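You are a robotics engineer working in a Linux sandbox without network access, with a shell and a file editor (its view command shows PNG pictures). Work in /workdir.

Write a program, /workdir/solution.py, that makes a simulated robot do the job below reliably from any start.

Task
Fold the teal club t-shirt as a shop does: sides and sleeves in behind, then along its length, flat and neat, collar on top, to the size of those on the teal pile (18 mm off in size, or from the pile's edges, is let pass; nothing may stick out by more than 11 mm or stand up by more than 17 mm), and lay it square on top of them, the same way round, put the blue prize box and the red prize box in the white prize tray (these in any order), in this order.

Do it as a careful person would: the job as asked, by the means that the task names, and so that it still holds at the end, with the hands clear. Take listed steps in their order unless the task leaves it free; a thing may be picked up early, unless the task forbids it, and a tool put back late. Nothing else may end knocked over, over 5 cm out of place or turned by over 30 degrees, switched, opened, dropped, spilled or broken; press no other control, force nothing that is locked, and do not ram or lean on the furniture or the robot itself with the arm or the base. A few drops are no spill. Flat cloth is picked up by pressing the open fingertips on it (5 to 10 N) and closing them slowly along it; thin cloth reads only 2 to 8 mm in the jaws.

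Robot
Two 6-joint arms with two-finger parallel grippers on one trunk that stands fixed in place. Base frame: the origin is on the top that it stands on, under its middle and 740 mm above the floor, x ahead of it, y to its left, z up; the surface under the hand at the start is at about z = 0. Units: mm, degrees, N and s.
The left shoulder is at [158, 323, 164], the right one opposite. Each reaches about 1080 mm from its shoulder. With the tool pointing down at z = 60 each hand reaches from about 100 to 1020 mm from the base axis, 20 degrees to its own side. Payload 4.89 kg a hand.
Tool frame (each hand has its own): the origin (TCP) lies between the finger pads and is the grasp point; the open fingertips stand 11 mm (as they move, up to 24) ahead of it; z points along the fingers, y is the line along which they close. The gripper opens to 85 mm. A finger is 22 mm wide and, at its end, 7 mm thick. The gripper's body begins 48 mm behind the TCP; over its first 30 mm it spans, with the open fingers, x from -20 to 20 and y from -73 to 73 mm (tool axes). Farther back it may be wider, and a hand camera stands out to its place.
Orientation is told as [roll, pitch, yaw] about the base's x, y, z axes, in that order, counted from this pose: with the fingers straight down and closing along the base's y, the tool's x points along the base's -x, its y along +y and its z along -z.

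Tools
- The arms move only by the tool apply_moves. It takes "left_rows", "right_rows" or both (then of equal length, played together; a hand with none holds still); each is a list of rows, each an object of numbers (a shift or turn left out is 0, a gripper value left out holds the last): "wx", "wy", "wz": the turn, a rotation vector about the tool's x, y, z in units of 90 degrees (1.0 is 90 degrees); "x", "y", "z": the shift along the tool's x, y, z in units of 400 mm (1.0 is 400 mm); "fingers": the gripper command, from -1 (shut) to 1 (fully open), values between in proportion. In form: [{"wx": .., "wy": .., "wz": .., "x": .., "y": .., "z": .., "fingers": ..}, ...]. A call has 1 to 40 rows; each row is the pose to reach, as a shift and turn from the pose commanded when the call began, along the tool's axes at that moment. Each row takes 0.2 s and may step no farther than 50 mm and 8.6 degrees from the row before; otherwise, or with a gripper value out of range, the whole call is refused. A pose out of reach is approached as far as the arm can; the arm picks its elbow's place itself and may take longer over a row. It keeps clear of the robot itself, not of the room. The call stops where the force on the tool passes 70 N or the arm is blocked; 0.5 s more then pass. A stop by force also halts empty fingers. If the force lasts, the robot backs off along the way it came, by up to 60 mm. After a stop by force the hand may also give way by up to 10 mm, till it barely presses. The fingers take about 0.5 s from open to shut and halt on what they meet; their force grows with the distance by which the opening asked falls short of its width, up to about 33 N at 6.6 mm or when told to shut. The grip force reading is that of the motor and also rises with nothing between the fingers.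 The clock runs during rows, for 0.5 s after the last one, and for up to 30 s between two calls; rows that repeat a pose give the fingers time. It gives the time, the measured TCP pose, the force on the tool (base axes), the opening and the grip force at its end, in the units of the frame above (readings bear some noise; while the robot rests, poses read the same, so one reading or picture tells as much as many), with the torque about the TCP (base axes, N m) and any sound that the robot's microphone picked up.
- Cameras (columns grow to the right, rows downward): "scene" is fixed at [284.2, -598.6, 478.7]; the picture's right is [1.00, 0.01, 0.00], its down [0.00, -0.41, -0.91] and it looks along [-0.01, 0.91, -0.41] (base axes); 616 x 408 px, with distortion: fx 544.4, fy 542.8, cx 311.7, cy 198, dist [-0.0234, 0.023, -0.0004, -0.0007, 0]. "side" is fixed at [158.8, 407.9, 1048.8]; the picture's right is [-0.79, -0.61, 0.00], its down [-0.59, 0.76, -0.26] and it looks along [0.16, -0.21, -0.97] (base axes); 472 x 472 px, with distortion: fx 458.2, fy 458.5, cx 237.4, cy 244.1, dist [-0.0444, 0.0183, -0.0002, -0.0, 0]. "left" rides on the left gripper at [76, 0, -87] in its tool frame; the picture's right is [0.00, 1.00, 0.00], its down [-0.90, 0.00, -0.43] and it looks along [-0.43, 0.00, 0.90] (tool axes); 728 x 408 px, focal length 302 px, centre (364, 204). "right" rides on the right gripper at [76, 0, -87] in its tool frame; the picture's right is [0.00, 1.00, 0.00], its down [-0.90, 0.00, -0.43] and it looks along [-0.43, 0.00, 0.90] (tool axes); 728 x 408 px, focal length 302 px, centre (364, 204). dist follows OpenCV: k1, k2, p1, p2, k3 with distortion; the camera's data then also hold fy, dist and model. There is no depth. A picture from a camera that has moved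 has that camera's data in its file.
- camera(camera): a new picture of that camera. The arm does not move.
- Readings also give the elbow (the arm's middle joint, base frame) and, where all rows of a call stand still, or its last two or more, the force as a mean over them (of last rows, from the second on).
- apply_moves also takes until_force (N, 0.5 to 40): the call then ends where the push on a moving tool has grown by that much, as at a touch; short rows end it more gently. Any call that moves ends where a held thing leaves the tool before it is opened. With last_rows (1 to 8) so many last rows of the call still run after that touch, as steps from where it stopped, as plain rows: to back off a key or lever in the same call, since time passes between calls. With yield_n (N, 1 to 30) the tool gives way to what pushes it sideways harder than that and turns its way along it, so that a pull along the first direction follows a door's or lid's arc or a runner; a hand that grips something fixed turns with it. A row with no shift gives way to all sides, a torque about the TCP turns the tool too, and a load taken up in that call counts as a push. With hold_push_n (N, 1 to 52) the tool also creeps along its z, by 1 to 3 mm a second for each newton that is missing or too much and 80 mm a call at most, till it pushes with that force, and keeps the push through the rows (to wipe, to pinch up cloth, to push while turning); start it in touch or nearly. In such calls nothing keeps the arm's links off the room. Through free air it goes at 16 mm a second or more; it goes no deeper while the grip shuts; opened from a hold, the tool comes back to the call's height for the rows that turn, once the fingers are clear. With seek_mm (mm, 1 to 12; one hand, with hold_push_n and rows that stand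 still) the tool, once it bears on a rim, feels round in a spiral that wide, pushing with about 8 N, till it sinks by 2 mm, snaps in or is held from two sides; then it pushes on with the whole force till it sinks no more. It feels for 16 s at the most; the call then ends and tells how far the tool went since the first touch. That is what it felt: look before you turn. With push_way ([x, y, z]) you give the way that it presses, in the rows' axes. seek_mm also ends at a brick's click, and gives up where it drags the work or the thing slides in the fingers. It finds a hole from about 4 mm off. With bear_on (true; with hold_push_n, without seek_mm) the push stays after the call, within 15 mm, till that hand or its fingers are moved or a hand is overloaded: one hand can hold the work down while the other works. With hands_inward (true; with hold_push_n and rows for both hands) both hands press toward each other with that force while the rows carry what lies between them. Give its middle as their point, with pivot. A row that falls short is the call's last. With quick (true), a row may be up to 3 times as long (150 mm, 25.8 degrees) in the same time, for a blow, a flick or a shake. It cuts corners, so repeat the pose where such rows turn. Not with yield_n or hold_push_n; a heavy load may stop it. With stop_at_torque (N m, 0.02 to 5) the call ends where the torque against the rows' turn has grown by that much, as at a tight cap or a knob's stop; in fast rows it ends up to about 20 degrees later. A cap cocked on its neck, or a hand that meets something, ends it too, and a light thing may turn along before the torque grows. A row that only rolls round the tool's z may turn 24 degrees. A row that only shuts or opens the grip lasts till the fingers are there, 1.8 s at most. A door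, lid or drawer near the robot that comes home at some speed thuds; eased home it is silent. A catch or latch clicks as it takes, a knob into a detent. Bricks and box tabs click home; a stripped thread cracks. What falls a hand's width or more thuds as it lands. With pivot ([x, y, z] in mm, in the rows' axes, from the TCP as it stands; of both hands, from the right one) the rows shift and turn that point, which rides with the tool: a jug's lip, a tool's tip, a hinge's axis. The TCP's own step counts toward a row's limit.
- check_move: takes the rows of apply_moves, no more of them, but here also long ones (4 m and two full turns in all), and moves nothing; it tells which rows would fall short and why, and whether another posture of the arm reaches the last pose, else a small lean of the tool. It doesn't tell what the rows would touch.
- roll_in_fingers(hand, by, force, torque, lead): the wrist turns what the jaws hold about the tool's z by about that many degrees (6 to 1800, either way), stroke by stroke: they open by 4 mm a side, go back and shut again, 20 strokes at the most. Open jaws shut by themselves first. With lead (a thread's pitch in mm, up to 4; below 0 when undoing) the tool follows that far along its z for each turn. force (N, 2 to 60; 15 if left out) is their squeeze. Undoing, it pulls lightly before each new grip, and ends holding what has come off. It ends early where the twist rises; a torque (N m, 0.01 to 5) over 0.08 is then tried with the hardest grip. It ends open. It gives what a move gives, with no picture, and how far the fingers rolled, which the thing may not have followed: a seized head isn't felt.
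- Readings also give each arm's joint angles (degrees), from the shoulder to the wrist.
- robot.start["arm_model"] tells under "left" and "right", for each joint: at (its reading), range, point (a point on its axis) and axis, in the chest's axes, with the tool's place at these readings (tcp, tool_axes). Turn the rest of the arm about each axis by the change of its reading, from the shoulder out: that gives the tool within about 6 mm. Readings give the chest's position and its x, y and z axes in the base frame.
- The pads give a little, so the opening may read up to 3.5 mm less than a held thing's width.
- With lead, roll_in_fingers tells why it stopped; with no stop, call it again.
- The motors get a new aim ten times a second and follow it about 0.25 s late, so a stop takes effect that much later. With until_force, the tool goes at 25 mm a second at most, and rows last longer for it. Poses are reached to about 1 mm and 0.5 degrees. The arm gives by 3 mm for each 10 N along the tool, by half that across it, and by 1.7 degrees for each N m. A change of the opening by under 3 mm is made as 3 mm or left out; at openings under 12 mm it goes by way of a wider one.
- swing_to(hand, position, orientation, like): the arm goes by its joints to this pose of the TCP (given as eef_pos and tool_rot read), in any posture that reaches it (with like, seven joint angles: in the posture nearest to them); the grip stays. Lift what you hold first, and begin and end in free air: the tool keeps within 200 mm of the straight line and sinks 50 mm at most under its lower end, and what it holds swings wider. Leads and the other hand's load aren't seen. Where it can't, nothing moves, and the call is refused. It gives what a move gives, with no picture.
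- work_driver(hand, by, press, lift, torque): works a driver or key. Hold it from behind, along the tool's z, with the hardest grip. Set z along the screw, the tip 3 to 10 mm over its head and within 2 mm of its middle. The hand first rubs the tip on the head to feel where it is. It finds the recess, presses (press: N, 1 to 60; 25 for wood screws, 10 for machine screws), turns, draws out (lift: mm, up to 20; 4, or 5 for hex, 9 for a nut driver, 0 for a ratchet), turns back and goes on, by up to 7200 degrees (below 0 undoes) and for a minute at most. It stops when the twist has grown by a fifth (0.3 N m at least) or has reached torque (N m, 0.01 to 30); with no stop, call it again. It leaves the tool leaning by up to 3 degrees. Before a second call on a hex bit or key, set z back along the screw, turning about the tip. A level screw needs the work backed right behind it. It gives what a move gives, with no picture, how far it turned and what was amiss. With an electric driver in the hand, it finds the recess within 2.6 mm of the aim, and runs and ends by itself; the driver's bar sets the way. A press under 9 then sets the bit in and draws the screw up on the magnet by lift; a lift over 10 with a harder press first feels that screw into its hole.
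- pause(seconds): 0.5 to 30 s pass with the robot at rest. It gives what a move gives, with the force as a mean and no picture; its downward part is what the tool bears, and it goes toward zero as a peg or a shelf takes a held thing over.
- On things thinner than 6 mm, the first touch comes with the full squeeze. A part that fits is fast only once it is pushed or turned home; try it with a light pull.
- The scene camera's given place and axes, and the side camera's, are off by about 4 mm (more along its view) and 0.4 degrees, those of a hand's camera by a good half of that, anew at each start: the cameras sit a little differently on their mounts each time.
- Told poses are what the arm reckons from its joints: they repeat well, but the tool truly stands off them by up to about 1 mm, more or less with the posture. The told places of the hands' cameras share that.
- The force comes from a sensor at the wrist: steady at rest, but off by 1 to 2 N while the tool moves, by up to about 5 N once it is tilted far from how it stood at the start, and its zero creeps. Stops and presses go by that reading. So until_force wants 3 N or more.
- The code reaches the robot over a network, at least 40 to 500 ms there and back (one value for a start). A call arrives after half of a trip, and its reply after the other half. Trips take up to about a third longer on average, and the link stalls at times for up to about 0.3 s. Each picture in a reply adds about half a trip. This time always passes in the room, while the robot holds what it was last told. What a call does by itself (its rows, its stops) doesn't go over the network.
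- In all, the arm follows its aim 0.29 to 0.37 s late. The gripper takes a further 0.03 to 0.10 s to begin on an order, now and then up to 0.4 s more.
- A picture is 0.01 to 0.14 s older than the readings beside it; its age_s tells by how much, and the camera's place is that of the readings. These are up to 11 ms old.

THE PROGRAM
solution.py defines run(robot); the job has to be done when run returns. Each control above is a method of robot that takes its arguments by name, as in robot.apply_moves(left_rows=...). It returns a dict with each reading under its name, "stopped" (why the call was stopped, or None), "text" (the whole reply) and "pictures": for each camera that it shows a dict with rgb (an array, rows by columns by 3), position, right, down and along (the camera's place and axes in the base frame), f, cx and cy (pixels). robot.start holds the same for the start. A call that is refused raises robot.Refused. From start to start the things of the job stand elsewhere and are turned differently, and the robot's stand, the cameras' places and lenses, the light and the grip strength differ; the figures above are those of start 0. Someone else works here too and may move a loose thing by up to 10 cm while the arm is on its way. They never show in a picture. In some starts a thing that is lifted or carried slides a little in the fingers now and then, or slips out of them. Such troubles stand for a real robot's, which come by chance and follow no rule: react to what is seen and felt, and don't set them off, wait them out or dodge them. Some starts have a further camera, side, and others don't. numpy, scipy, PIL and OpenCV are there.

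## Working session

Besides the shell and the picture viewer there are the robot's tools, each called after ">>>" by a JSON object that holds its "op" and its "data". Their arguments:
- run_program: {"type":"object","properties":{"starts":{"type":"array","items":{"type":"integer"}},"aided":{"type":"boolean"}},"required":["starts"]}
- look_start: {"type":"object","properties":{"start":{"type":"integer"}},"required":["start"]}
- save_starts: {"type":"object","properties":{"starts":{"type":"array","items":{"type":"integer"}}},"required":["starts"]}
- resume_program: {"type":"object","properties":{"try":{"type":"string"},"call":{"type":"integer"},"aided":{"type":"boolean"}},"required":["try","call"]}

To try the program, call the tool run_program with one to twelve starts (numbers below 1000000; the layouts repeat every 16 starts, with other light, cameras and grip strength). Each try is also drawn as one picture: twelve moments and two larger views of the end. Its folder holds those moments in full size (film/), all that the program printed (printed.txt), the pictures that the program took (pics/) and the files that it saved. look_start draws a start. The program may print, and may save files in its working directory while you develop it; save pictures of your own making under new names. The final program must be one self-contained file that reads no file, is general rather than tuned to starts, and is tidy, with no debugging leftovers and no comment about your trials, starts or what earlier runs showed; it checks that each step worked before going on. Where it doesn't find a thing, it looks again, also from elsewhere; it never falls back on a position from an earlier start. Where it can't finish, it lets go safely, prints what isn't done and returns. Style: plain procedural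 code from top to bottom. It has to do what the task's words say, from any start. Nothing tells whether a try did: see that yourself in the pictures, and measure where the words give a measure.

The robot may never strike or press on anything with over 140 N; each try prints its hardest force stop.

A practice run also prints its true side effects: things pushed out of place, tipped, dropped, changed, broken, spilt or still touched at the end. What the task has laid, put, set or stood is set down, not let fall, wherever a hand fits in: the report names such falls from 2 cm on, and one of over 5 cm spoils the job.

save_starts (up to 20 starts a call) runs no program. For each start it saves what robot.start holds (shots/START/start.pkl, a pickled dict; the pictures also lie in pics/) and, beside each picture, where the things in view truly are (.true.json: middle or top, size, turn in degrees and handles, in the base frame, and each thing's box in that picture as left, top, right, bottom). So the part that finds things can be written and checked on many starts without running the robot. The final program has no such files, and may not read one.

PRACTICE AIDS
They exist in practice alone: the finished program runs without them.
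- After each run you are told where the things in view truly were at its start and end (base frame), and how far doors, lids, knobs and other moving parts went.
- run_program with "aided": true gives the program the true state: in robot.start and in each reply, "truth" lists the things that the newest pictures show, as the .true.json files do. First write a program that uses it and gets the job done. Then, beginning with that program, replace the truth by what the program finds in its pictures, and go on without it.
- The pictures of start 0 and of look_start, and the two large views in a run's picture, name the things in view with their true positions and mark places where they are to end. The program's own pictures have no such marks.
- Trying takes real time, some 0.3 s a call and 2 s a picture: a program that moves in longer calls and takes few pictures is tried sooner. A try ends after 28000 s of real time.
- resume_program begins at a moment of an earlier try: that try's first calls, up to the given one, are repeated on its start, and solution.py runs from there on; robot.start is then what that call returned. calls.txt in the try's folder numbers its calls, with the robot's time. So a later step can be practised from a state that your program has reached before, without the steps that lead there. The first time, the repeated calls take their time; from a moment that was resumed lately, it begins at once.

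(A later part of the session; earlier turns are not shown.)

View /workdir/v/t.png

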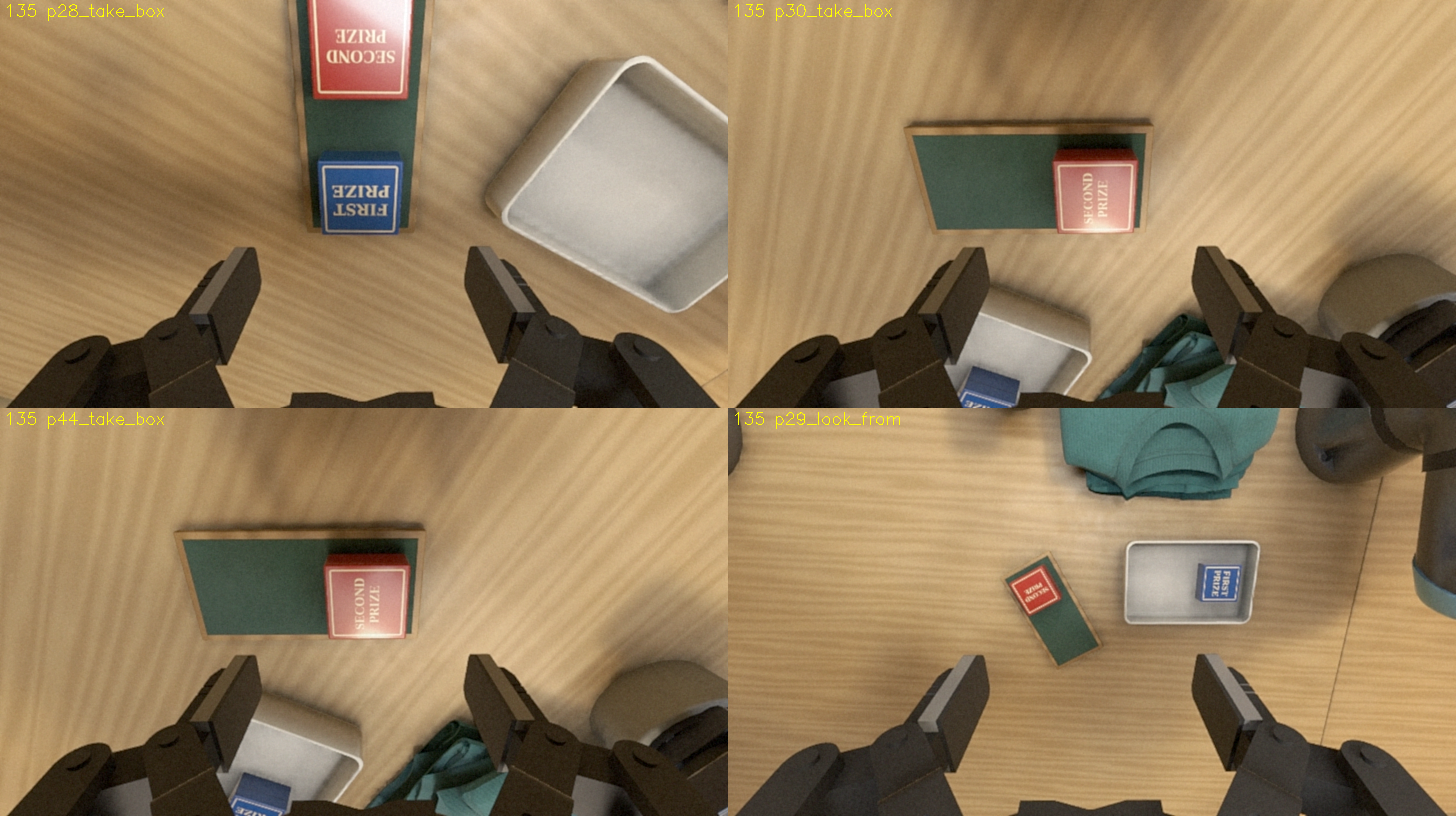

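```bash
cd /workdir; grep "^\[\|^PIC\|^BASE" runs/021_start135/log.txt | sed -n '12,112p' | sed -E 's/ F=.*//; s/\{.*//' | awk '{printf "%s | ", substr($0,1,78); if (NR%2==0) print ""}'
```

```text
[12] t=22.6 real=37 r q=[399.8, -59.4, 297.8, 0.1, -0.3, 0.4] | [13] t=24.7 real=40 l q=[330.3, 759.5, 330.1, 0.0, 0.0, 0.1] | 
[14] t=26.7 real=44 l q=[379.2, 641.0, 490.3, 0.0, -9.4, -0.1] | PIC p05_overview [15]  | 
[16] t=28.2 real=48 l q=[382.8, 658.6, 490.2, 0.0, -9.4, -0.2] | PIC p06_overview [17]  | 
[18] t=32.8 real=55 l q=[418.9, 658.6, 516.6, 143.8, 11.5, -4.6] | [19] t=34.2 real=58 l q=[422.6, 659.0, 520.2, 160.0, 13.9, -5.0] | 
PIC p07_find_shirt [20]  | [21] t=38.6 real=64 l q=[386.6, 659.1, 493.1, 16.0, -6.9, -0.5] | 
[22] t=40.1 real=67 l q=[383.4, 659.9, 490.0, 0.1, -9.7, -0.1] | PIC p08_overview [23]  | 
[24] t=41.8 real=70 l q=[382.8, 658.6, 489.9, 0.1, -9.2, -0.0] | PIC p09_overview [25]  | 
[27] t=44.9 real=75 l q=[163.3, 835.4, 81.8, -1.7, -0.2, 0.0] | [29] t=46.3 real=102 l q=[164.7, 835.4, 30.9, -2.2, 0.2, 0.2] | 
[30] t=53.8 real=312 l q=[164.7, 836.0, 27.1, -2.2, 0.1, 0.1] | [31] t=56.5 real=400 l q=[163.1, 723.5, 31.9, -1.2, 0.0, 0.1] | 
PIC p10_fold_side [32]  | [33] t=58.1 real=451 l q=[163.2, 723.3, 30.8, -1.2, 0.0, 0.1] | 
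[34] t=59.6 real=484 l q=[162.8, 708.7, 107.0, -1.2, 0.0, 0.1] | [35] t=62.7 real=490 l q=[382.1, 660.3, 489.8, 0.0, -9.3, -0.3] | 
PIC p11_overview [36]  | [37] t=65.6 real=496 l q=[470.4, 892.0, 81.5, 42.9, -0.4, 0.0] | 
[39] t=67.0 real=512 l q=[472.9, 890.1, 30.5, 42.9, 0.2, 0.2] | [40] t=74.7 real=735 l q=[472.9, 890.5, 27.3, 42.8, 0.4, 0.1] | 
[41] t=78.9 real=901 l q=[498.5, 632.1, 25.7, -31.9, 23.8, 38.2] | PIC p12_fold_sleeve [42]  | 
[43] t=80.5 real=939 l q=[498.5, 631.9, 26.1, -32.5, 24.0, 38.1] | [44] t=82.2 real=973 l q=[488.0, 614.5, 105.7, -31.5, 23.8, 38.3] | 
[45] t=85.7 real=978 l q=[383.3, 659.3, 490.3, 0.0, -9.5, -0.2] | PIC p13_overview [46]  | 
[47] t=90.3 real=985 l q=[347.3, 587.7, 253.1, 145.0, -1.8, 0.3] | [48] t=91.8 real=987 l q=[339.7, 569.3, 200.0, 177.4, 0.1, -0.2] | 
[54] t=93.7 real=991 l q=[178.9, 502.7, 83.9, 177.2, -32.1, 1.0] | [56] t=95.1 real=998 l q=[178.3, 503.7, 32.3, 177.7, -32.3, 0.6] | 
[57] t=107.3 real=1197 l q=[178.8, 503.7, 28.4, 177.8, -32.3, 1.0] | [58] t=110.0 real=1269 l q=[182.0, 612.3, 34.5, 178.0, -31.9, 1.0] | 
PIC p14_fold_side [59]  | [60] t=111.6 real=1313 l q=[182.0, 612.4, 33.0, 178.0, -31.9, 1.1] | 
[61] t=113.1 real=1343 l q=[182.0, 627.0, 110.3, 178.0, -31.9, 1.1] | [62] t=117.4 real=1358 l q=[345.8, 655.0, 420.8, 32.4, -13.3, 0.1] | 
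[63] t=119.3 real=1360 l q=[382.9, 658.7, 490.2, 0.2, -9.7, 0.2] | PIC p15_overview [64]  | 
[65] t=122.3 real=1366 l q=[450.1, 425.9, 82.4, -42.1, 0.0, 0.0] | [67] t=123.7 real=1374 l q=[449.1, 427.1, 30.7, -42.0, 0.2, -0.2] | 
[68] t=127.2 real=1427 l q=[450.1, 426.8, 26.7, -42.0, 0.1, 0.0] | [69] t=131.5 real=1696 l q=[496.9, 696.9, 29.2, 28.9, 22.1, -39.8] | 
PIC p16_fold_sleeve [70]  | [71] t=133.1 real=1739 l q=[497.1, 697.1, 29.8, 29.1, 21.7, -39.9] | 
[72] t=134.7 real=1754 l q=[486.3, 714.8, 110.4, 28.9, 22.2, -39.5] | [73] t=138.2 real=1758 l q=[381.9, 659.0, 489.7, 0.1, -9.3, 0.1] | 
PIC p17_overview [74]  | BASE1 74  | 
[75] t=141.4 real=1762 l q=[329.9, 639.9, 200.1, 88.9, -0.2, 0.0] | [77] t=143.3 real=1764 l q=[148.4, 667.9, 80.6, 88.8, 0.1, -0.0] | 
[79] t=144.6 real=1768 l q=[148.8, 667.3, 30.8, 89.3, 0.2, -0.2] | [80] t=147.5 real=1789 l q=[149.7, 668.4, 26.7, 89.0, -0.3, 0.0] | 
[81] t=149.9 real=1807 l q=[149.5, 668.4, 27.3, 89.1, -0.3, -0.1] | [82] t=151.4 real=1813 l q=[149.3, 667.3, 98.5, 89.1, -0.3, 0.0] | 
[83] t=154.7 real=1817 l q=[380.7, 658.3, 490.8, 0.2, -9.2, 0.2] | PIC p18_overview [84]  | 
[85] t=157.9 real=1820 l q=[329.7, 639.7, 199.9, 89.2, 0.1, -0.2] | [87] t=159.8 real=1822 l q=[149.8, 667.1, 81.7, 89.0, -0.1, -0.1] | 
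[89] t=161.2 real=1827 l q=[149.9, 666.8, 31.4, 89.6, 0.0, 0.2] | [90] t=168.8 real=1887 l q=[149.8, 667.4, 26.8, 89.5, 0.0, 0.3] | 
[91] t=173.8 real=1940 l q=[603.0, 661.6, 50.0, 89.5, 0.1, -0.2] | PIC p19_fold_in_half [92]  | 
[93] t=176.3 real=1956 l q=[603.2, 660.6, 50.0, 89.6, 0.1, -0.2] | [94] t=177.7 real=1957 l q=[618.2, 661.5, 121.7, 89.6, 0.1, -0.2] | 
[95] t=179.6 real=1960 l q=[437.1, 663.3, 250.5, 89.0, -0.1, 0.1] | [96] t=183.7 real=1963 l q=[383.1, 662.4, 490.1, -0.1, -1.0, 0.0] | 
PIC p20_overview [97]  | BASE2 97  | 
[98] t=186.9 real=1971 l q=[505.0, 663.2, 33.7, -2.4, 0.1, -0.2] | [99] t=188.8 real=1989 l q=[504.7, 663.0, 29.8, -2.4, 0.2, -0.1] | 
[100] t=194.7 real=2074 l q=[530.7, 430.2, 23.1, 138.1, -0.4, 0.3] | [101] t=195.8 real=2090 l q=[529.3, 430.2, 101.9, 138.0, -0.4, 0.1] | 
[102] t=201.1 real=2099 l q=[382.0, 430.7, 489.6, -0.1, 0.3, -0.2] | PIC p21_overview [103]  | 
BASE3 103  | [104] t=205.6 real=2109 l q=[624.4, 379.2, 203.8, -144.2, -5.5, 2.6] | 
[105] t=208.3 real=2113 r q=[531.7, 305.0, 209.0, 35.5, -8.2, 16.1] | [106] t=210.0 real=2123 l q=[625.4, 377.4, 35.0, -144.8, -5.4, 2.2] | 
[107] t=217.1 real=2258 l q=[624.3, 377.7, 32.9, -144.7, -5.3, 2.6] | [108] t=220.3 real=2304 l q=[637.7, 361.8, 316.9, -144.4, -5.3, 2.2] | 
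PIC p22_lay_on_pile [109]  | [110] t=224.9 real=2357 l q=[234.7, 244.9, 329.3, -87.3, -0.1, -3.1] | 
PIC p23_lay_on_pile [111]  | PIC p24_lay_on_pile [112]  | 
[113] t=230.0 real=2425 l q=[-82.6, 235.7, 80.3, -87.3, 25.0, -12.0] | [114] t=231.5 real=2444 l q=[-82.9, 235.4, 79.2, -87.3, 25.1, -11.9] | 
[115] t=233.0 real=2458 l q=[-99.9, 234.9, 151.0, -87.5, 24.6, -11.8] | [116] t=235.9 real=2473 l q=[234.5, 245.3, 329.7, -87.5, -0.1, -3.2] | 
[117] t=239.0 real=2476 r q=[399.8, -60.2, 300.2, -0.1, 0.1, -0.1] | [118] t=245.5 real=2487 l q=[98.0, 899.3, 322.3, 0.0, 0.0, 0.2] | 
[120] t=248.3 real=2492 r q=[160.8, 189.5, 310.3, 0.4, -24.8, 0.1] | PIC p25_look_from [121]  | 
[123] t=250.4 real=2496 r q=[302.7, 188.9, 306.4, -0.4, -55.2, 0.4] | PIC p26_look_from [124]  | 
[126] t=252.9 real=2500 r q=[250.2, 90.8, 322.2, 0.2, -9.8, -0.0] | 
```

```bash
cd /workdir/dev/m; wc -l *.py; cat ../mk2.sh; cat a_base.py
```

```text
  311 a_base.py
  354 b_steps.py
   40 x1.py
   42 x2.py
   44 z_dev.py
  791 total
#!/bin/bash
cd /workdir/dev/m; cat a_base.py b_steps.py z_dev.py "$@" > /workdir/solution.py; python3 -m py_compile /workdir/solution.py && rm -rf /workdir/__pycache__
"""Fold the teal T-shirt, lay it on the pile, then put both prize boxes in the tray.

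A pose is [x, y, z, yaw, lean x, lean y]; the lean is the angle by which the fingers point
off the vertical, as a vector on the table. A frame is [x, y, angle]; in it, a runs ahead
(toward the collar) and b to the left. Units are mm, degrees and N.
"""
import cv2
import numpy as np
from scipy.optimize import least_squares
from scipy.spatial import cKDTree
from scipy.spatial.transform import Rotation

LEFT, RIGHT, BOTH = ('left',), ('right',), ('left', 'right')
DOWN = np.diag([-1.0, 1.0, -1.0])
OPEN = 85
TIP = 24                      # the nearly shut fingertips stand this far ahead of the TCP
CAMERA = np.array([76.0, 0.0, -87.0])
LEFT_BASE = np.array([60.0, 420.0])
FINGER = np.array([[0, 408], [0, 400], [60, 325], [150, 305], [215, 255], [228, 241],
                   [258, 241], [265, 275], [238, 375], [275, 408]])
GRIPPER_IN_VIEW = [FINGER, FINGER * [-1, 1] + [720, 0],
                   np.array([[270, 408], [280, 376], [440, 376], [450, 408]])]

state = {}


# ---------------------------------------------------------------- geometry

def unit(degrees):
    return np.array([np.cos(np.radians(degrees)), np.sin(np.radians(degrees))])


def perp(u):
    return np.array([-u[1], u[0]])


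def angle(u):
    return np.degrees(np.arctan2(u[1], u[0]))


def wrap(degrees, near, period=180):
    return near + (degrees - near + period / 2) % period - period / 2


def local(points, frame):
    return (points - frame[:2]) @ np.array([unit(frame[2]), unit(frame[2] + 90)]).T


def world(frame, a, b):
    return frame[:2] + a * unit(frame[2]) + b * unit(frame[2] + 90)


def at(xy, z, yaw=0, lean=(0, 0)):
    return np.array([xy[0], xy[1], z, yaw, lean[0], lean[1]], float)


def axes(q):
    turn = Rotation.from_rotvec([q[5], -q[4], 0], degrees=True) * Rotation.from_euler('z', q[3], degrees=True)
    return turn.as_matrix() @ DOWN


def tip_at(xy, z, yaw=0, lean=(0, 0)):
    """The pose that puts the fingertips, not the TCP, at this place."""
    q = at(xy, z, yaw, lean)
    q[:3] -= TIP * axes(q)[:, 2]
    return q


def shifted(q, xy=(0, 0), z=0):
    return q + [xy[0], xy[1], z, 0, 0, 0]


def arc(start, end, height, count=12):
    return [shifted(start + (end - start) * (1 - np.cos(t)) / 2, z=height * np.sin(t))
            for t in np.linspace(0, np.pi, count + 1)[1:]]


# ---------------------------------------------------------------- moving

def pose(hands):
    """The measured poses, one row a hand, with the yaw unwrapped by the joint angles."""
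    poses = []
    for hand in hands:
        reading = state['reading']
        position, joints = reading[hand + '_eef_pos'], reading[hand + '_joint angles']
        tool = Rotation.from_euler('xyz', reading[hand + '_tool_rot'], degrees=True).as_matrix() @ DOWN
        tilt = np.degrees(np.arccos(np.clip(-tool[2, 2], -1, 1)))
        q = at(position, position[2], 0, tilt * unit(angle(tool[:, 2])))
        wrist = (joints[6] - joints[0]) * (1 if hand == 'left' else -1)
        q[3] = wrap(-angle((axes(q).T @ tool)[:, 0]), wrist, 360)
        poses.append(q)
    return np.array(poses)


def opening(hands):
    return np.array([state['reading'][hand + '_width'] for hand in hands])


def rows_for(hands, path):
    """Turns a list of (poses, opening) into the rows of one call."""
    rows = {}
    for i, (hand, start) in enumerate(zip(hands, pose(hands))):
        tool = axes(start)
        rows[hand + '_rows'] = []
        for poses, width in path:
            q = np.reshape(poses, (-1, 6))[i]
            shift = tool.T @ (q[:3] - start[:3]) / 400
            turn = Rotation.from_matrix(tool.T @ axes(q)).as_rotvec(degrees=True) / 90
            row = dict(zip(('x', 'y', 'z', 'wx', 'wy', 'wz'), map(float, (*shift, *turn))))
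            if width is not None:
                row['fingers'] = float(np.clip(2 * width / OPEN - 1, -1, 1))
            rows[hand + '_rows'].append(row)
    return rows


def send(hands, path, **options):
    state['reading'] = state['robot'].apply_moves(**rows_for(hands, path), **options)
    return state['reading']['stopped']


def try_move(hands, ways, width=None, step=48, turn=8.2, rest=0, **options):
    """Moves through the way poses; tells whether the hands arrived."""
    path, last = [], pose(hands)
    for way in ways:
        way = np.reshape(way, (-1, 6))
        count = int(np.ceil(max(np.linalg.norm((way - last)[:, :3], axis=1).max() / step,
                                np.linalg.norm((way - last)[:, 3:], axis=1).max() / turn, 1)))
        path += [last + (way - last) * i / count for i in range(1, count + 1)]
        last = way
    path += [last] * rest
    while path:
        start = pose(hands)
        count = next((i for i, q in enumerate(path[:40]) if np.abs(q - start)[:, 3].max() > 150), 40)
        part, path = path[:max(count, 1)], path[max(count, 1):]
        if send(hands, [(q, width) for q in part], **options):
            return False
        if np.linalg.norm(pose(hands) - part[-1], axis=1).max() > 15:
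            return False
    return True


def move(hands, ways, width=None, **options):
    if not try_move(hands, ways, width, **options):
        raise RuntimeError('a move ended early: %s' % (state['reading']['stopped'] or 'out of reach'))


def reachable(hands, ways):
    reply = state['robot'].check_move(**rows_for(hands, [(q, None) for q in ways]))
    return 'every row is in reach' in reply['text']


def clear_of_base(ways):
    """Whether the left hand reaches these poses with some room to spare near its own base."""
    return reachable(LEFT, [shifted(q, 6 * unit(angle(LEFT_BASE - q[:2]))) for q in ways])


def let_go(hands, width, wipe, rise):
    """Opens the jaws a little, wipes off what they held and rises."""
    here = pose(hands)
    send(hands, [(here, width)] * 3)
    move(hands, [shifted(here, wipe, rise), shifted(here, wipe, rise + 60)], width, step=25)


# ---------------------------------------------------------------- seeing

def take_picture(hands):
    """A new picture, with the camera's place corrected by the known error of its mount."""
    picture = state['robot'].camera(camera=hands[0])['pictures'][hands[0]]
    right, down = state['mount'][hands[0]]
    return dict(picture, position=picture['position'] + right * picture['right'] + down * picture['down'])


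def calibrate(hands, first, second):
    """Corrects a camera's mount by where it saw one thing in two (picture, xy) views from opposite sides."""
    across = [np.array([picture['right'][:2], picture['down'][:2]]).T for picture, _ in (first, second)]
    error = np.linalg.solve(across[0] - across[1], second[1] - first[1])
    if np.linalg.norm(error) < 12:
        state['mount'][hands[0]] = state['mount'][hands[0]] + error


def project(picture, xy, z):
    ray = np.concatenate([xy, np.full(xy.shape[:-1] + (1,), z)], axis=-1) - picture['position']
    depth = np.maximum(ray @ picture['along'], 1e-3)
    return np.stack([picture['f'] * (ray @ picture['right']) / depth + picture['cx'],
                     picture['f'] * (ray @ picture['down']) / depth + picture['cy']], axis=-1)


def square_grid(half):
    return np.dstack(np.meshgrid(*[np.arange(-half, half + 1.0)] * 2))


def colour_mask(picture, colour, centre, z, half, gaps):
    """Where the colour is seen on the plane at height z, 1 mm a cell, and what is seen at all."""
    pixels = project(picture, square_grid(half) + centre, z).clip(-9, 9999).astype('f4')
    free = np.zeros(picture['rgb'].shape[:2], 'u1')
    free[2:-2, 2:-2] = 1
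    for part in GRIPPER_IN_VIEW:
        cv2.fillPoly(free, [part], 0)
    seen = cv2.remap(cv2.erode(free, np.ones((7, 7), 'u1')), pixels, None, cv2.INTER_NEAREST)
    rgb = picture['rgb'].astype('f4') + 4
    r, g, b = rgb.reshape(-1, 3).T
    woody = (r > 1.1 * g) & (g > 1.25 * b) & (g > 40)
    wood = np.median(rgb.reshape(-1, 3)[woody if woody.any() else slice(None)], axis=0)
    plan = cv2.GaussianBlur(cv2.remap(rgb, pixels, None, cv2.INTER_LINEAR, borderValue=(1, 1, 1)), (0, 0), 1.2)
    r, g, b = np.log(plan / wood).transpose(2, 0, 1)
    mask = {'teal': plan[..., 1] > plan[..., 0] + 2,
            'white': (b - g > 0.18) & (np.abs(g - r - 0.17) < 0.15) & (g > -1.0),
            'red': (r - g > 0.22) & (b - g > -0.05),
            'blue': (b - g > 0.48) & (b - r > 0.75)}[colour].astype('u1') * seen
    mask = cv2.morphologyEx(mask, cv2.MORPH_CLOSE, cv2.getStructuringElement(cv2.MORPH_ELLIPSE, (gaps, gaps)))
    return cv2.morphologyEx(mask, cv2.MORPH_OPEN, np.ones((3, 3), 'u1')), seen


def middle(points):
    moments = cv2.moments(points.astype('f4'))
    return np.array([moments['m10'], moments['m01']]) / moments['m00']


def cloth_near(picture, centre, z, gaps=1, half=450):
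    """The outline of the piece of teal cloth nearest to centre and the share of it that is a true edge."""
    mask, seen = colour_mask(picture, 'teal', centre, z, half, gaps)
    pieces = cv2.findContours(mask, cv2.RETR_EXTERNAL, cv2.CHAIN_APPROX_NONE)[0]
    pieces = [piece for piece in pieces if cv2.contourArea(piece) > 15000]
    if not pieces:
        return None, 0
    cells = max(pieces, key=lambda piece: cv2.pointPolygonTest(piece, (half, half), True))[:, 0]
    inside = cv2.erode(seen, np.ones((9, 9), 'u1'), borderValue=0)
    return cells - half + np.asarray(centre, float), inside[cells[:, 1], cells[:, 0]].mean()


def block(picture, colour, centre, z, size, reach):
    """The rectangle of this colour and size that fits best within reach of centre: its frame,
    how well it fits where it is seen, and the share of it that is seen."""
    half = int(np.hypot(*size) / 2) + 12
    mask, seen = colour_mask(picture, colour, centre, z, reach + half, 13)
    votes = ((2.0 * mask - 1) * seen).astype('f4')

    def match(yaw):
        outside = (np.abs(local(square_grid(half), np.array([0, 0, yaw]))) - np.divide(size, 2)).max(2)
        template = (np.clip(-outside / 3, -1, 1) * (np.abs(outside) < 12)).astype('f4')
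        _, score, _, (x, y) = cv2.minMaxLoc(cv2.matchTemplate(votes, template, cv2.TM_CCORR))
        visible = (np.abs(template) * seen[y:y + 2 * half + 1, x:x + 2 * half + 1]).sum()
        return score, (np.array([*(centre + [x - reach, y - reach]), yaw]),
                       score / max(visible, 1), visible / np.abs(template).sum())

    rough = max(range(0, 180, 6), key=lambda yaw: match(yaw)[0])
    return max((match(yaw) for yaw in range(rough - 4, rough + 5)), key=lambda found: found[0])[1]


def normals(points):
    along = np.roll(points, -5, 0) - np.roll(points, 5, 0)
    return along[:, ::-1] * [-1, 1] / (np.linalg.norm(along, axis=1, keepdims=True) + 1e-9)


def fit_line(points):
    centre = points.mean(0)
    way = np.linalg.svd(points - centre, full_matrices=False)[2][0]
    return centre, way * np.sign(way @ (points[-1] - points[0]))


def hem_corner(points, frame, side):
    """The shirt's lower corner on one side and the way from there up its seam."""
    a, b = local(points, frame).T
    index = np.argmax(side * b - 0.6 * a - 1e3 * (a > 150))
    lines = [fit_line(points[(index + way * np.arange(8, 55)) % len(points)]) for way in (1, -1)]
    on_seam, way = max(lines, key=lambda line: line[1] @ unit(frame[2]))
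    return on_seam + way * (way @ (points[index] - on_seam)), way


def cuff_edge(points, frame, side):
    """The lower end of a cuff, the way from there up the cuff, and the cuff's length."""
    shape = local(points, frame)
    outward = normals(shape) @ unit(side * 120)
    cuff = points[(outward > 0.85) & (side * shape[:, 1] > (side * shape[:, 1]).max() - 80) & (shape[:, 0] > 200)]
    if len(cuff) < 40:
        raise RuntimeError('a cuff cannot be made out')
    across = cuff @ unit(frame[2] + side * 120)
    cuff = cuff[np.abs(across - np.percentile(across, 70)) < 14]
    centre, way = fit_line(cuff[np.argsort(cuff @ unit(frame[2]))])
    low, high = np.percentile((cuff - centre) @ way, [1, 99]) + [-4, 4]
    return centre + low * way, way, high - low


def edge_at(shape, a, side):
    """How far to the left (side 1) or right (side -1) an outline in its frame reaches at a."""
    return side * (side * shape[np.abs(shape[:, 0] - a) < 4, 1]).max()


def track(points, frame, shape, kept):
    """Moves the frame so that the kept part of its former shape lies on the new outline."""
    normal, shape, tree = normals(shape)[kept][::3], shape[kept][::3], cKDTree(points)
    for reach in (40, 20, 10, 6, 4):
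        distance, i = tree.query([world(frame, a, b) for a, b in shape])
        near = distance < reach
        frame = least_squares(lambda f: ((local(points[i[near]], f) - shape[near]) * normal[near]).sum(1),
                              frame, loss='soft_l1').x
    return frame


def packet_frame(points, heading):
    """Of a folded shirt: the frame at the middle of its fold, its length and its width."""
    frame = np.r_[middle(points), heading]
    for _ in range(3):
        a, b = local(points, frame).T
        start = np.percentile(a, 5)
        flank = (a > start + 25) & (a < start + 185)
        left, right = [np.polyfit(a[flank & (s * b > 60)], b[flank & (s * b > 60)], 1) for s in (1, -1)]
        fold = np.median(a[(a < start + 25) & (np.abs(b) < 85)])
        slope, offset = (left + right) / 2
        frame = np.r_[world(frame, fold, offset + slope * fold), frame[2] + np.degrees(np.arctan(slope))]
    return frame, a.max() - fold, np.polyval(left - right, fold + 110)
```

```bash
cd /workdir/dev/m; cat b_steps.py
```

```text
# ---------------------------------------------------------------- the pile, the tray and the boxes

TRAY = (171, 113)             # outside, as seen from above
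BOX, BOX_ON_EDGE = (54, 54), (56, 30)
BLOCKS = {'white': ([TRAY], 25), 'red': ([BOX, BOX_ON_EDGE], 20), 'blue': ([BOX, BOX_ON_EDGE], 20)}
LEFT_ASIDE = at((100, 900), 320)
RIGHT_ASIDE = at((400, -60), 300)


def look_from(xy, yaw=0, tilt=10):
    """A picture from the right hand's camera standing above xy; at a tilt of 25 it looks straight down."""
    q = at(xy, 420, yaw, -tilt * unit(yaw))
    q[:3] -= axes(q) @ CAMERA
    try_move(RIGHT, [q], OPEN, rest=2)
    return take_picture(RIGHT)


def find_pile(z=22):
    """The frame at the middle of the top shirt's fold, its length and its width."""
    for stand in ((130, 190), (260, 120), (260, -100)):
        for _ in range(2):
            stand = np.array(stand, float)
            points, edge = cloth_near(look_from(stand, tilt=25), stand, z, gaps=15, half=320)
            if points is None:
                break
            if edge > 0.97:
                frame, length, width = packet_frame(points, 0)
                if 180 < length < 300 and 160 < width < 270:
                    return frame, length, width
            stand = middle(points) + [50, 0]
    raise RuntimeError('the pile is not to be seen')


def best_block(picture, colour, centre, reach):
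    """The frame and size of the tray or box of this colour, or None."""
    sizes, z = BLOCKS[colour]
    fits = [(*block(picture, colour, centre, z, size, reach), size) for size in sizes]
    frame, fit, seen, size = max(fits, key=lambda found: found[1] * (found[2] > 0.8))
    return (frame, size) if fit > 0.72 and seen > 0.8 else None


def find_blocks(colours):
    """Looks from one place after another till it has seen the things of all these colours."""
    found = {}
    for stand in ((190, 90), (190, 210), (220, -50), (330, 140), (330, -150), (350, 270), (130, 100)):
        picture = look_from(stand)
        for colour in colours:
            found[colour] = found.get(colour) or best_block(picture, colour, np.add(stand, (130.0, 0)), 240)
        if all(found.values()):
            return [found[colour] for colour in colours]
    raise RuntimeError('not to be seen: the %s thing' % ' and the '.join(c for c in colours if not found[c]))


def calibrate_right_camera():
    (tray, _), = find_blocks(['white'])
    views = []
    for yaw in (170, 0):
        picture = look_from(tray[:2], yaw)
        views.append((picture, block(picture, 'white', tray[:2], 35, TRAY, 25)[0][:2]))
    calibrate(RIGHT, *views)


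# ---------------------------------------------------------------- folding

ROLL = 17                     # cloth that a side fold takes up in its bend
SMALL = [(22, 9), (24, 11), (29, 20), (36, 22)]
P = dict(cuff=SMALL, seam=SMALL, hem=SMALL, al=0.65, d=10, tilt=45, order='hem', seam_a=14, seam_wipe=(20, 8), seam_tilt=0,
         seam_more=0, sleeve_z=12, hem_end=490, hem_wipe=(25, 10), hem_tilt=0, scoop=(50, 12))


def overview(centre, z=3, gaps=1):
    """The outline of the shirt near centre, seen by the left hand from high up."""
    x = min(state['shirt'][0] - 20, centre[0] - 20, 410)
    high = at((x, centre[1]), 490, 0, (-max(9.5 - 0.09 * (centre[0] - 20 - x), 0), 0))
    here = pose(LEFT)[0]
    move(LEFT, [shifted(high, z=-160)] * int(here[0] > x + 20 and here[2] < 400) + [high], OPEN, rest=2)
    picture = take_picture(LEFT)
    points, _ = cloth_near(picture, centre, z, gaps)
    if points is None:
        raise RuntimeError('the shirt is not to be seen')
    return points, picture


def find_shirt():
    """The frame of the spread shirt, at the middle of its hem; also corrects the left camera's mount."""
    state['shirt'] = np.array([400.0, 640.0])
    for _ in range(2):
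        state['shirt'] = middle(overview(state['shirt'])[0]) + (10, 0)
    centre = state['shirt']
    move(LEFT, [at(centre + (20, 0), 520, 160, 15 * unit(-20))], OPEN, rest=2)
    opposite = take_picture(LEFT)
    points, picture = overview(centre)
    frame = np.r_[centre, 0]
    moved = track(cloth_near(opposite, centre, 3)[0], frame, local(points, frame), np.ones(len(points), bool))
    calibrate(LEFT, (picture, frame[:2]), (opposite, moved[:2]))
    points, _ = overview(centre)
    frame = np.r_[centre - (260, 0), 0]
    for _ in range(2):
        hem = (hem_corner(points, frame, 1)[0] + hem_corner(points, frame, -1)[0]) / 2
        cuffs = (cuff_edge(points, frame, 1)[0] + cuff_edge(points, frame, -1)[0]) / 2
        frame = np.r_[hem, angle(cuffs - hem)]
    state['outline'], state['frame'] = points, frame


def look_again(kept):
    """Looks at the shirt anew and follows its frame by the part of the outline that was left alone."""
    shape = local(state['outline'], state['frame'])
    state['outline'], _ = overview(state['shirt'])
    state['frame'] = track(state['outline'], state['frame'], shape, kept(*shape.T))
    return local(state['outline'], state['frame'])


def pinch(q, width):
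    """Presses the open fingertips on the cloth and shuts them; tells whether they hold both layers."""
    move(LEFT, [shifted(q, z=50), q], width)
    here = pose(LEFT)[0]
    closing = [width] * 5 + [17, 12] * (width < 27) + [0] * 2
    send(LEFT, [(here, w) for w in closing], hold_push_n=8, push_way=[float(-x) for x in axes(here)[2]])
    if np.interp(state['reading']['left_gripper_force'], (10, 20), (3.4, 2.6)) < opening(LEFT)[0] < 12:
        return True
    let_go(LEFT, width, (0, 0), 15)
    return False


def draw_back():
    """Lets go of a pinched edge along the fingers, so that it falls flat."""
    back = -30 * axes(pose(LEFT)[0])[:, 2]
    let_go(LEFT, 20, back[:2], back[2])


def fold_sleeve(side, fold):
    """Turns a sleeve, and the side below it, in over the line b = fold."""
    for width, inset in P['cuff']:
        frame = state['frame']
        low, way, length = cuff_edge(state['outline'], frame, side)
        inward = -side * perp(way)
        spot = low + P['al'] * length * way + inset * inward
        if pinch(tip_at(spot, 7, angle(way)), width):
            break
        look_again(lambda a, b: side * b < 60)
    else:
        raise RuntimeError('a cuff could not be pinched')
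    a, b = np.array([279, 219]) + P['al'] * np.array([101, 59]) + (inset + width / 2) * unit(-60)
    end = tip_at(world(frame, a + P['d'], 2 * fold - side * (b - ROLL)), P['sleeve_z'] + 4 * (side < 0),
                 frame[2] - side * 30, P['tilt'] * unit(frame[2] + side * 60))
    move(LEFT, arc(pose(LEFT)[0], end, 95), step=30)
    take_picture(LEFT)
    draw_back()


def fold_side(side, fold, half_body):
    """Turns the lower end of a side in over the line b = fold."""
    for width, inset in P['seam']:
        frame = state['frame']
        point, way = hem_corner(state['outline'], frame, side)
        yaw = angle(way) + 180 * (side < 0)
        if side < 0:
            move(LEFT, [at((340, 570), 200, yaw)], width)
        for further, tilt in ((0, 0), (0, 15), (0, 25), (0, 32), (15, 32), (30, 32), (45, 32)):
            a, lean, z = P['seam_a'] + further, -tilt * unit(frame[2]), 11 * np.sin(np.radians(tilt))
            start = tip_at(point + a * way - side * inset * perp(way), 7 + z, yaw, lean)
            b = 2 * fold - side * (half_body - inset - width / 2 - ROLL + P['seam_more'])
            end = tip_at(world(frame, a, b), 9 + z + 0.1 * P['seam_tilt'], wrap(frame[2], yaw), lean + P['seam_tilt'] * unit(frame[2] + side * 90))
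            if clear_of_base([shifted(start, z=50), shifted(start, z=-7)] + arc(start, end, 42, 4)):
                break
        if pinch(start, width):
            break
        look_again(lambda a, b: side * b < 60)
    else:
        raise RuntimeError('a side could not be pinched')
    move(LEFT, arc(pose(LEFT)[0], end, 42, 10), step=30)
    take_picture(LEFT)
    if P['seam_tilt']:
        draw_back()
    else:
        let_go(LEFT, 20, -P['seam_wipe'][0] * unit(frame[2] + side * 90), P['seam_wipe'][1])


def fold_sides(width):
    shape = local(state['outline'], state['frame'])
    half_body = (edge_at(shape, 120, 1) - edge_at(shape, 120, -1)) / 2
    for side in (1, -1):
        kept = (lambda a, b: b < 60) if side > 0 else (lambda a, b: b > -50)
        for op in (('hem', 'sleeve') if P['order'] == 'hem' else ('sleeve', 'hem')):
            a = 50 if op == 'hem' else 340
            fold = width / 2 if side > 0 else np.clip(edge_at(shape, a, 1) - width, -width / 2 - 10, -width / 2 + 10)
            if op == 'sleeve':
                fold_sleeve(side, fold)
            elif max(side * (edge_at(shape, a, side) - fold) for a in (15, 60, 120)) > 9:
                fold_side(side, fold, half_body)
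            else:
                continue
            shape = look_again(kept)


HEM_PATH = ((40, 25), (70, 32), (110, 35), (160, 35), (220, 38), (290, 42), (380, 45))


def fold_in_half():
    """Draws the hem, low over the shirt, up to the collar."""
    for width, inset in P['hem']:
        frame = state['frame']
        shape = local(state['outline'], frame)
        low, high = [(edge_at(shape, a, 1) + edge_at(shape, a, -1)) / 2 for a in (20, 430)]
        hem = np.median(shape[(np.abs(shape[:, 1] - low) < 15) & (shape[:, 0] < 60), 0])
        yaw, aside = frame[2] + 90, unit(frame[2] - 90)
        move(LEFT, [at((330, 640), 200, yaw)], width)
        for tilt in (0, 8, 16, 24, 32):
            start = tip_at(world(frame, hem + inset, low), 7 + 11 * np.sin(np.radians(tilt)), yaw, tilt * aside)
            if clear_of_base([shifted(start, z=50), shifted(start, z=-7)]):
                break
        if pinch(start, width):
            break
        look_again(lambda a, b: a > 150)
    else:
        raise RuntimeError('the hem could not be pinched')
    end = P['hem_end'] - inset - width / 2
    move(LEFT, [tip_at(world(frame, a, np.interp(a, (0, 450), (low, high))), z, yaw,
                       tilt * max(1 - a / 200, 0) * aside - P['hem_tilt'] * (a > 400) * unit(frame[2]))
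                for a, z in HEM_PATH + ((end, 28),)], step=35)
    take_picture(LEFT)
    let_go(LEFT, 20, P['hem_wipe'][0] * unit(frame[2]), P['hem_wipe'][1])
    move(LEFT, [at(world(frame, 300, 0), 250, yaw)])


# ---------------------------------------------------------------- laying the shirt on the pile

MEETING = np.array([530.0, 430.0])        # both hands reach a shirt that lies here
HANDS_APART = 116
# Way of the held fold: a and z over the pile's fold, the leans of both hands that keep the arms clear of
# their bases and the mast, and the share of the sideways lean that follows the pile's place.
LAYING = np.array([(322, 305, 0, -3, 0, 3, 0), (242, 285, 0, -3, 0, 3, 0), (207, 262, 0, -3, 0, 3, 0),
                   (162, 222, 6, 3, -1, 7, 0.1), (117, 175, 11, 1, -3, 4, 0.4), (72, 125, 21, 7, -14, 2, 0.8),
                   (37, 85, 20, 9, -27, -1, 0.9), (15, 58, 25, 5, -32, -6, 0.75)])


def find_packet(centre, heading):
    return packet_frame(overview(centre, z=10, gaps=15)[0], heading)


def slide_packet(frame, heading):
    """Slides and turns the folded shirt, under the open fingertips, to where both hands reach it."""
    centre = world(frame, 115, 0)
    move(LEFT, [at(centre, 120, frame[2]), at(centre, 34, frame[2])], OPEN)
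    send(LEFT, [(pose(LEFT), OPEN)] * 6, hold_push_n=5)
    start = pose(LEFT)[0]
    end = at(MEETING, start[2], heading)
    send(LEFT, [(start + (end - start) * min(i / 24, 1), OPEN) for i in range(1, 27)], hold_push_n=5)
    move(LEFT, [shifted(pose(LEFT)[0], z=80)])


def both_at(xy, z, heading, left_lean, right_lean):
    """Both hands side by side on a fold, their cameras turned outward."""
    across = HANDS_APART / 2 * unit(heading + 90)
    return np.array([tip_at(xy - across, z, heading - 270, left_lean), tip_at(xy + across, z, heading - 90, right_lean)])


def scoop(frame):
    """Takes the folded shirt by its fold with both hands; tells whether they hold all its layers."""
    width, inset = P['scoop']
    ahead, across = unit(frame[2]), unit(frame[2] + 90)
    grasp = both_at(world(frame, inset, 0), 0, frame[2], 5 * ahead + 3 * across, 18 * ahead - 3 * across)
    grasp[:, 2] += (width / 2 + 7) * np.sin(np.radians([5, 18])) + 8
    move(LEFT, [pose(LEFT)[0] - [0, 0, 160, 40, 0, 0], shifted(grasp[0], z=170)], width)
    move(RIGHT, [at(grasp[1, :2] - (0, 200), 260, grasp[1, 3], grasp[1, 4:]), shifted(grasp[1], z=170)], width)
    move(BOTH, [shifted(grasp, z=70), grasp], width)
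    send(BOTH, [(pose(BOTH), w) for w in [width] * 6 + [0] * 2], hold_push_n=7)
    return opening(BOTH).min() > 5.5


def lay_on_pile(frame, pile):
    """Lifts the shirt by its fold till it hangs, and lays it down on the pile from the collar on."""
    leans = pose(BOTH)[:, 4:]
    lift = [both_at(world(frame, a, 0), z, frame[2], *leans) for a, z in ((15, 50), (30, 120), (40, 200), (-10, 295))]
    move(BOTH, lift, step=35, rest=1)
    take_picture(RIGHT)
    sideways = (pile[:2] - (-50, 200)) @ (0.27, 0.45) * np.array([0, 1])
    ways = [both_at(world(pile, row[0], 0), row[1], pile[2] + 180, *(row[2:6].reshape(2, 2) + row[6] * sideways))
            for row in LAYING]
    start, end = world(frame, -10, 0), world(pile, LAYING[0, 0], 0)
    move(BOTH, [both_at(start + s * (end - start), 295 + 10 * s, np.interp(s, (0, 0.8), (frame[2], pile[2] + 180)),
                        *((1 - s) * leans + s * ways[0][:, 4:])) for s in np.linspace(0, 1, 7)[1:]], step=35, rest=3)
    take_picture(RIGHT)
    take_picture(LEFT)
    move(BOTH, ways[1:], step=25, turn=5)
    let_go(BOTH, 30, -18 * unit(pile[2]), 10)
    move(BOTH, [shifted(ways[-3], z=50), shifted(ways[-4], z=50), shifted(ways[2], z=30), ways[0]], step=40)
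    move(RIGHT, [RIGHT_ASIDE], OPEN)
    move(LEFT, [at((430, 400), 320), at((330, 760), 320), LEFT_ASIDE], OPEN)


# ---------------------------------------------------------------- the prize boxes

GRASP_Z, CARRY_Z = 32, 74


def take_box(colour, box, size, other):
    """Takes a box by two sides that are clear of the other box; tells whether it is held."""
    yaws = [wrap(box[2], 45)] + [wrap(box[2] + 90, 45)] * (size == BOX)
    yaw = max(yaws, key=lambda yaw: abs(unit(yaw) @ (other - box)[:2]))
    move(RIGHT, [at(box[:2], 110, yaw)], OPEN, rest=2)
    found = best_block(take_picture(RIGHT), colour, box[:2], 25)
    if not found:
        return False
    box = found[0]
    grasp = at(box[:2], GRASP_Z + 14 * (size != BOX), wrap(box[2], yaw, 90))
    move(RIGHT, [shifted(grasp, z=36)], 78)
    if try_move(RIGHT, [grasp], 78, step=6, until_force=8):
        send(RIGHT, [(grasp, 0)] * 3)
        if 18 < opening(RIGHT)[0] < 58 and try_move(RIGHT, [shifted(grasp, z=CARRY_Z - GRASP_Z)], step=15):
            if opening(RIGHT)[0] > 18:
                return True
    release_box()
    return False


def set_down(above):
    """Carries the held box there and lowers it till it touches; returns how far it came down."""
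    if try_move(RIGHT, [above], step=25, turn=6, rest=1) and opening(RIGHT)[0] > 18:
        try_move(RIGHT, [shifted(above, z=-58)], step=4, until_force=4)
    return above[2] - pose(RIGHT)[0, 2]


def release_box():
    here = pose(RIGHT)[0]
    width = min(max(opening(RIGHT)[0], 50) + 14, OPEN)
    send(RIGHT, [(here, width)] * 3)
    move(RIGHT, [shifted(here, z=40), at(here[:2], 160, here[3])], width, step=20)


def in_tray(box, tray):
    return bool(np.all(np.abs(local(box[:2], tray)) < np.divide(TRAY, 2) - 18))


def put_boxes_in_tray():
    for _ in range(9):
        (tray, _), *boxes = find_blocks(['white', 'blue', 'red'])
        outside = [i for i in (0, 1) if not in_tray(boxes[i][0], tray)]
        if not outside:
            return
        (box, size), (other, _) = boxes[outside[0]], boxes[1 - outside[0]]
        if not take_box(('blue', 'red')[outside[0]], box, size, other):
            continue
        tray[2] = wrap(tray[2], 90)
        end = -np.sign(local(other[:2], tray)[0]) if in_tray(other, tray) else 1
        taken = pose(RIGHT)[0]
        above = at(world(tray, 40 * end, 0), taken[2], tray[2])
        if set_down(above) < 25 and opening(RIGHT)[0] > 18:
            move(RIGHT, [above], step=15)
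            set_down(taken)
        release_box()
    raise RuntimeError('the boxes could not be put in the tray')
```

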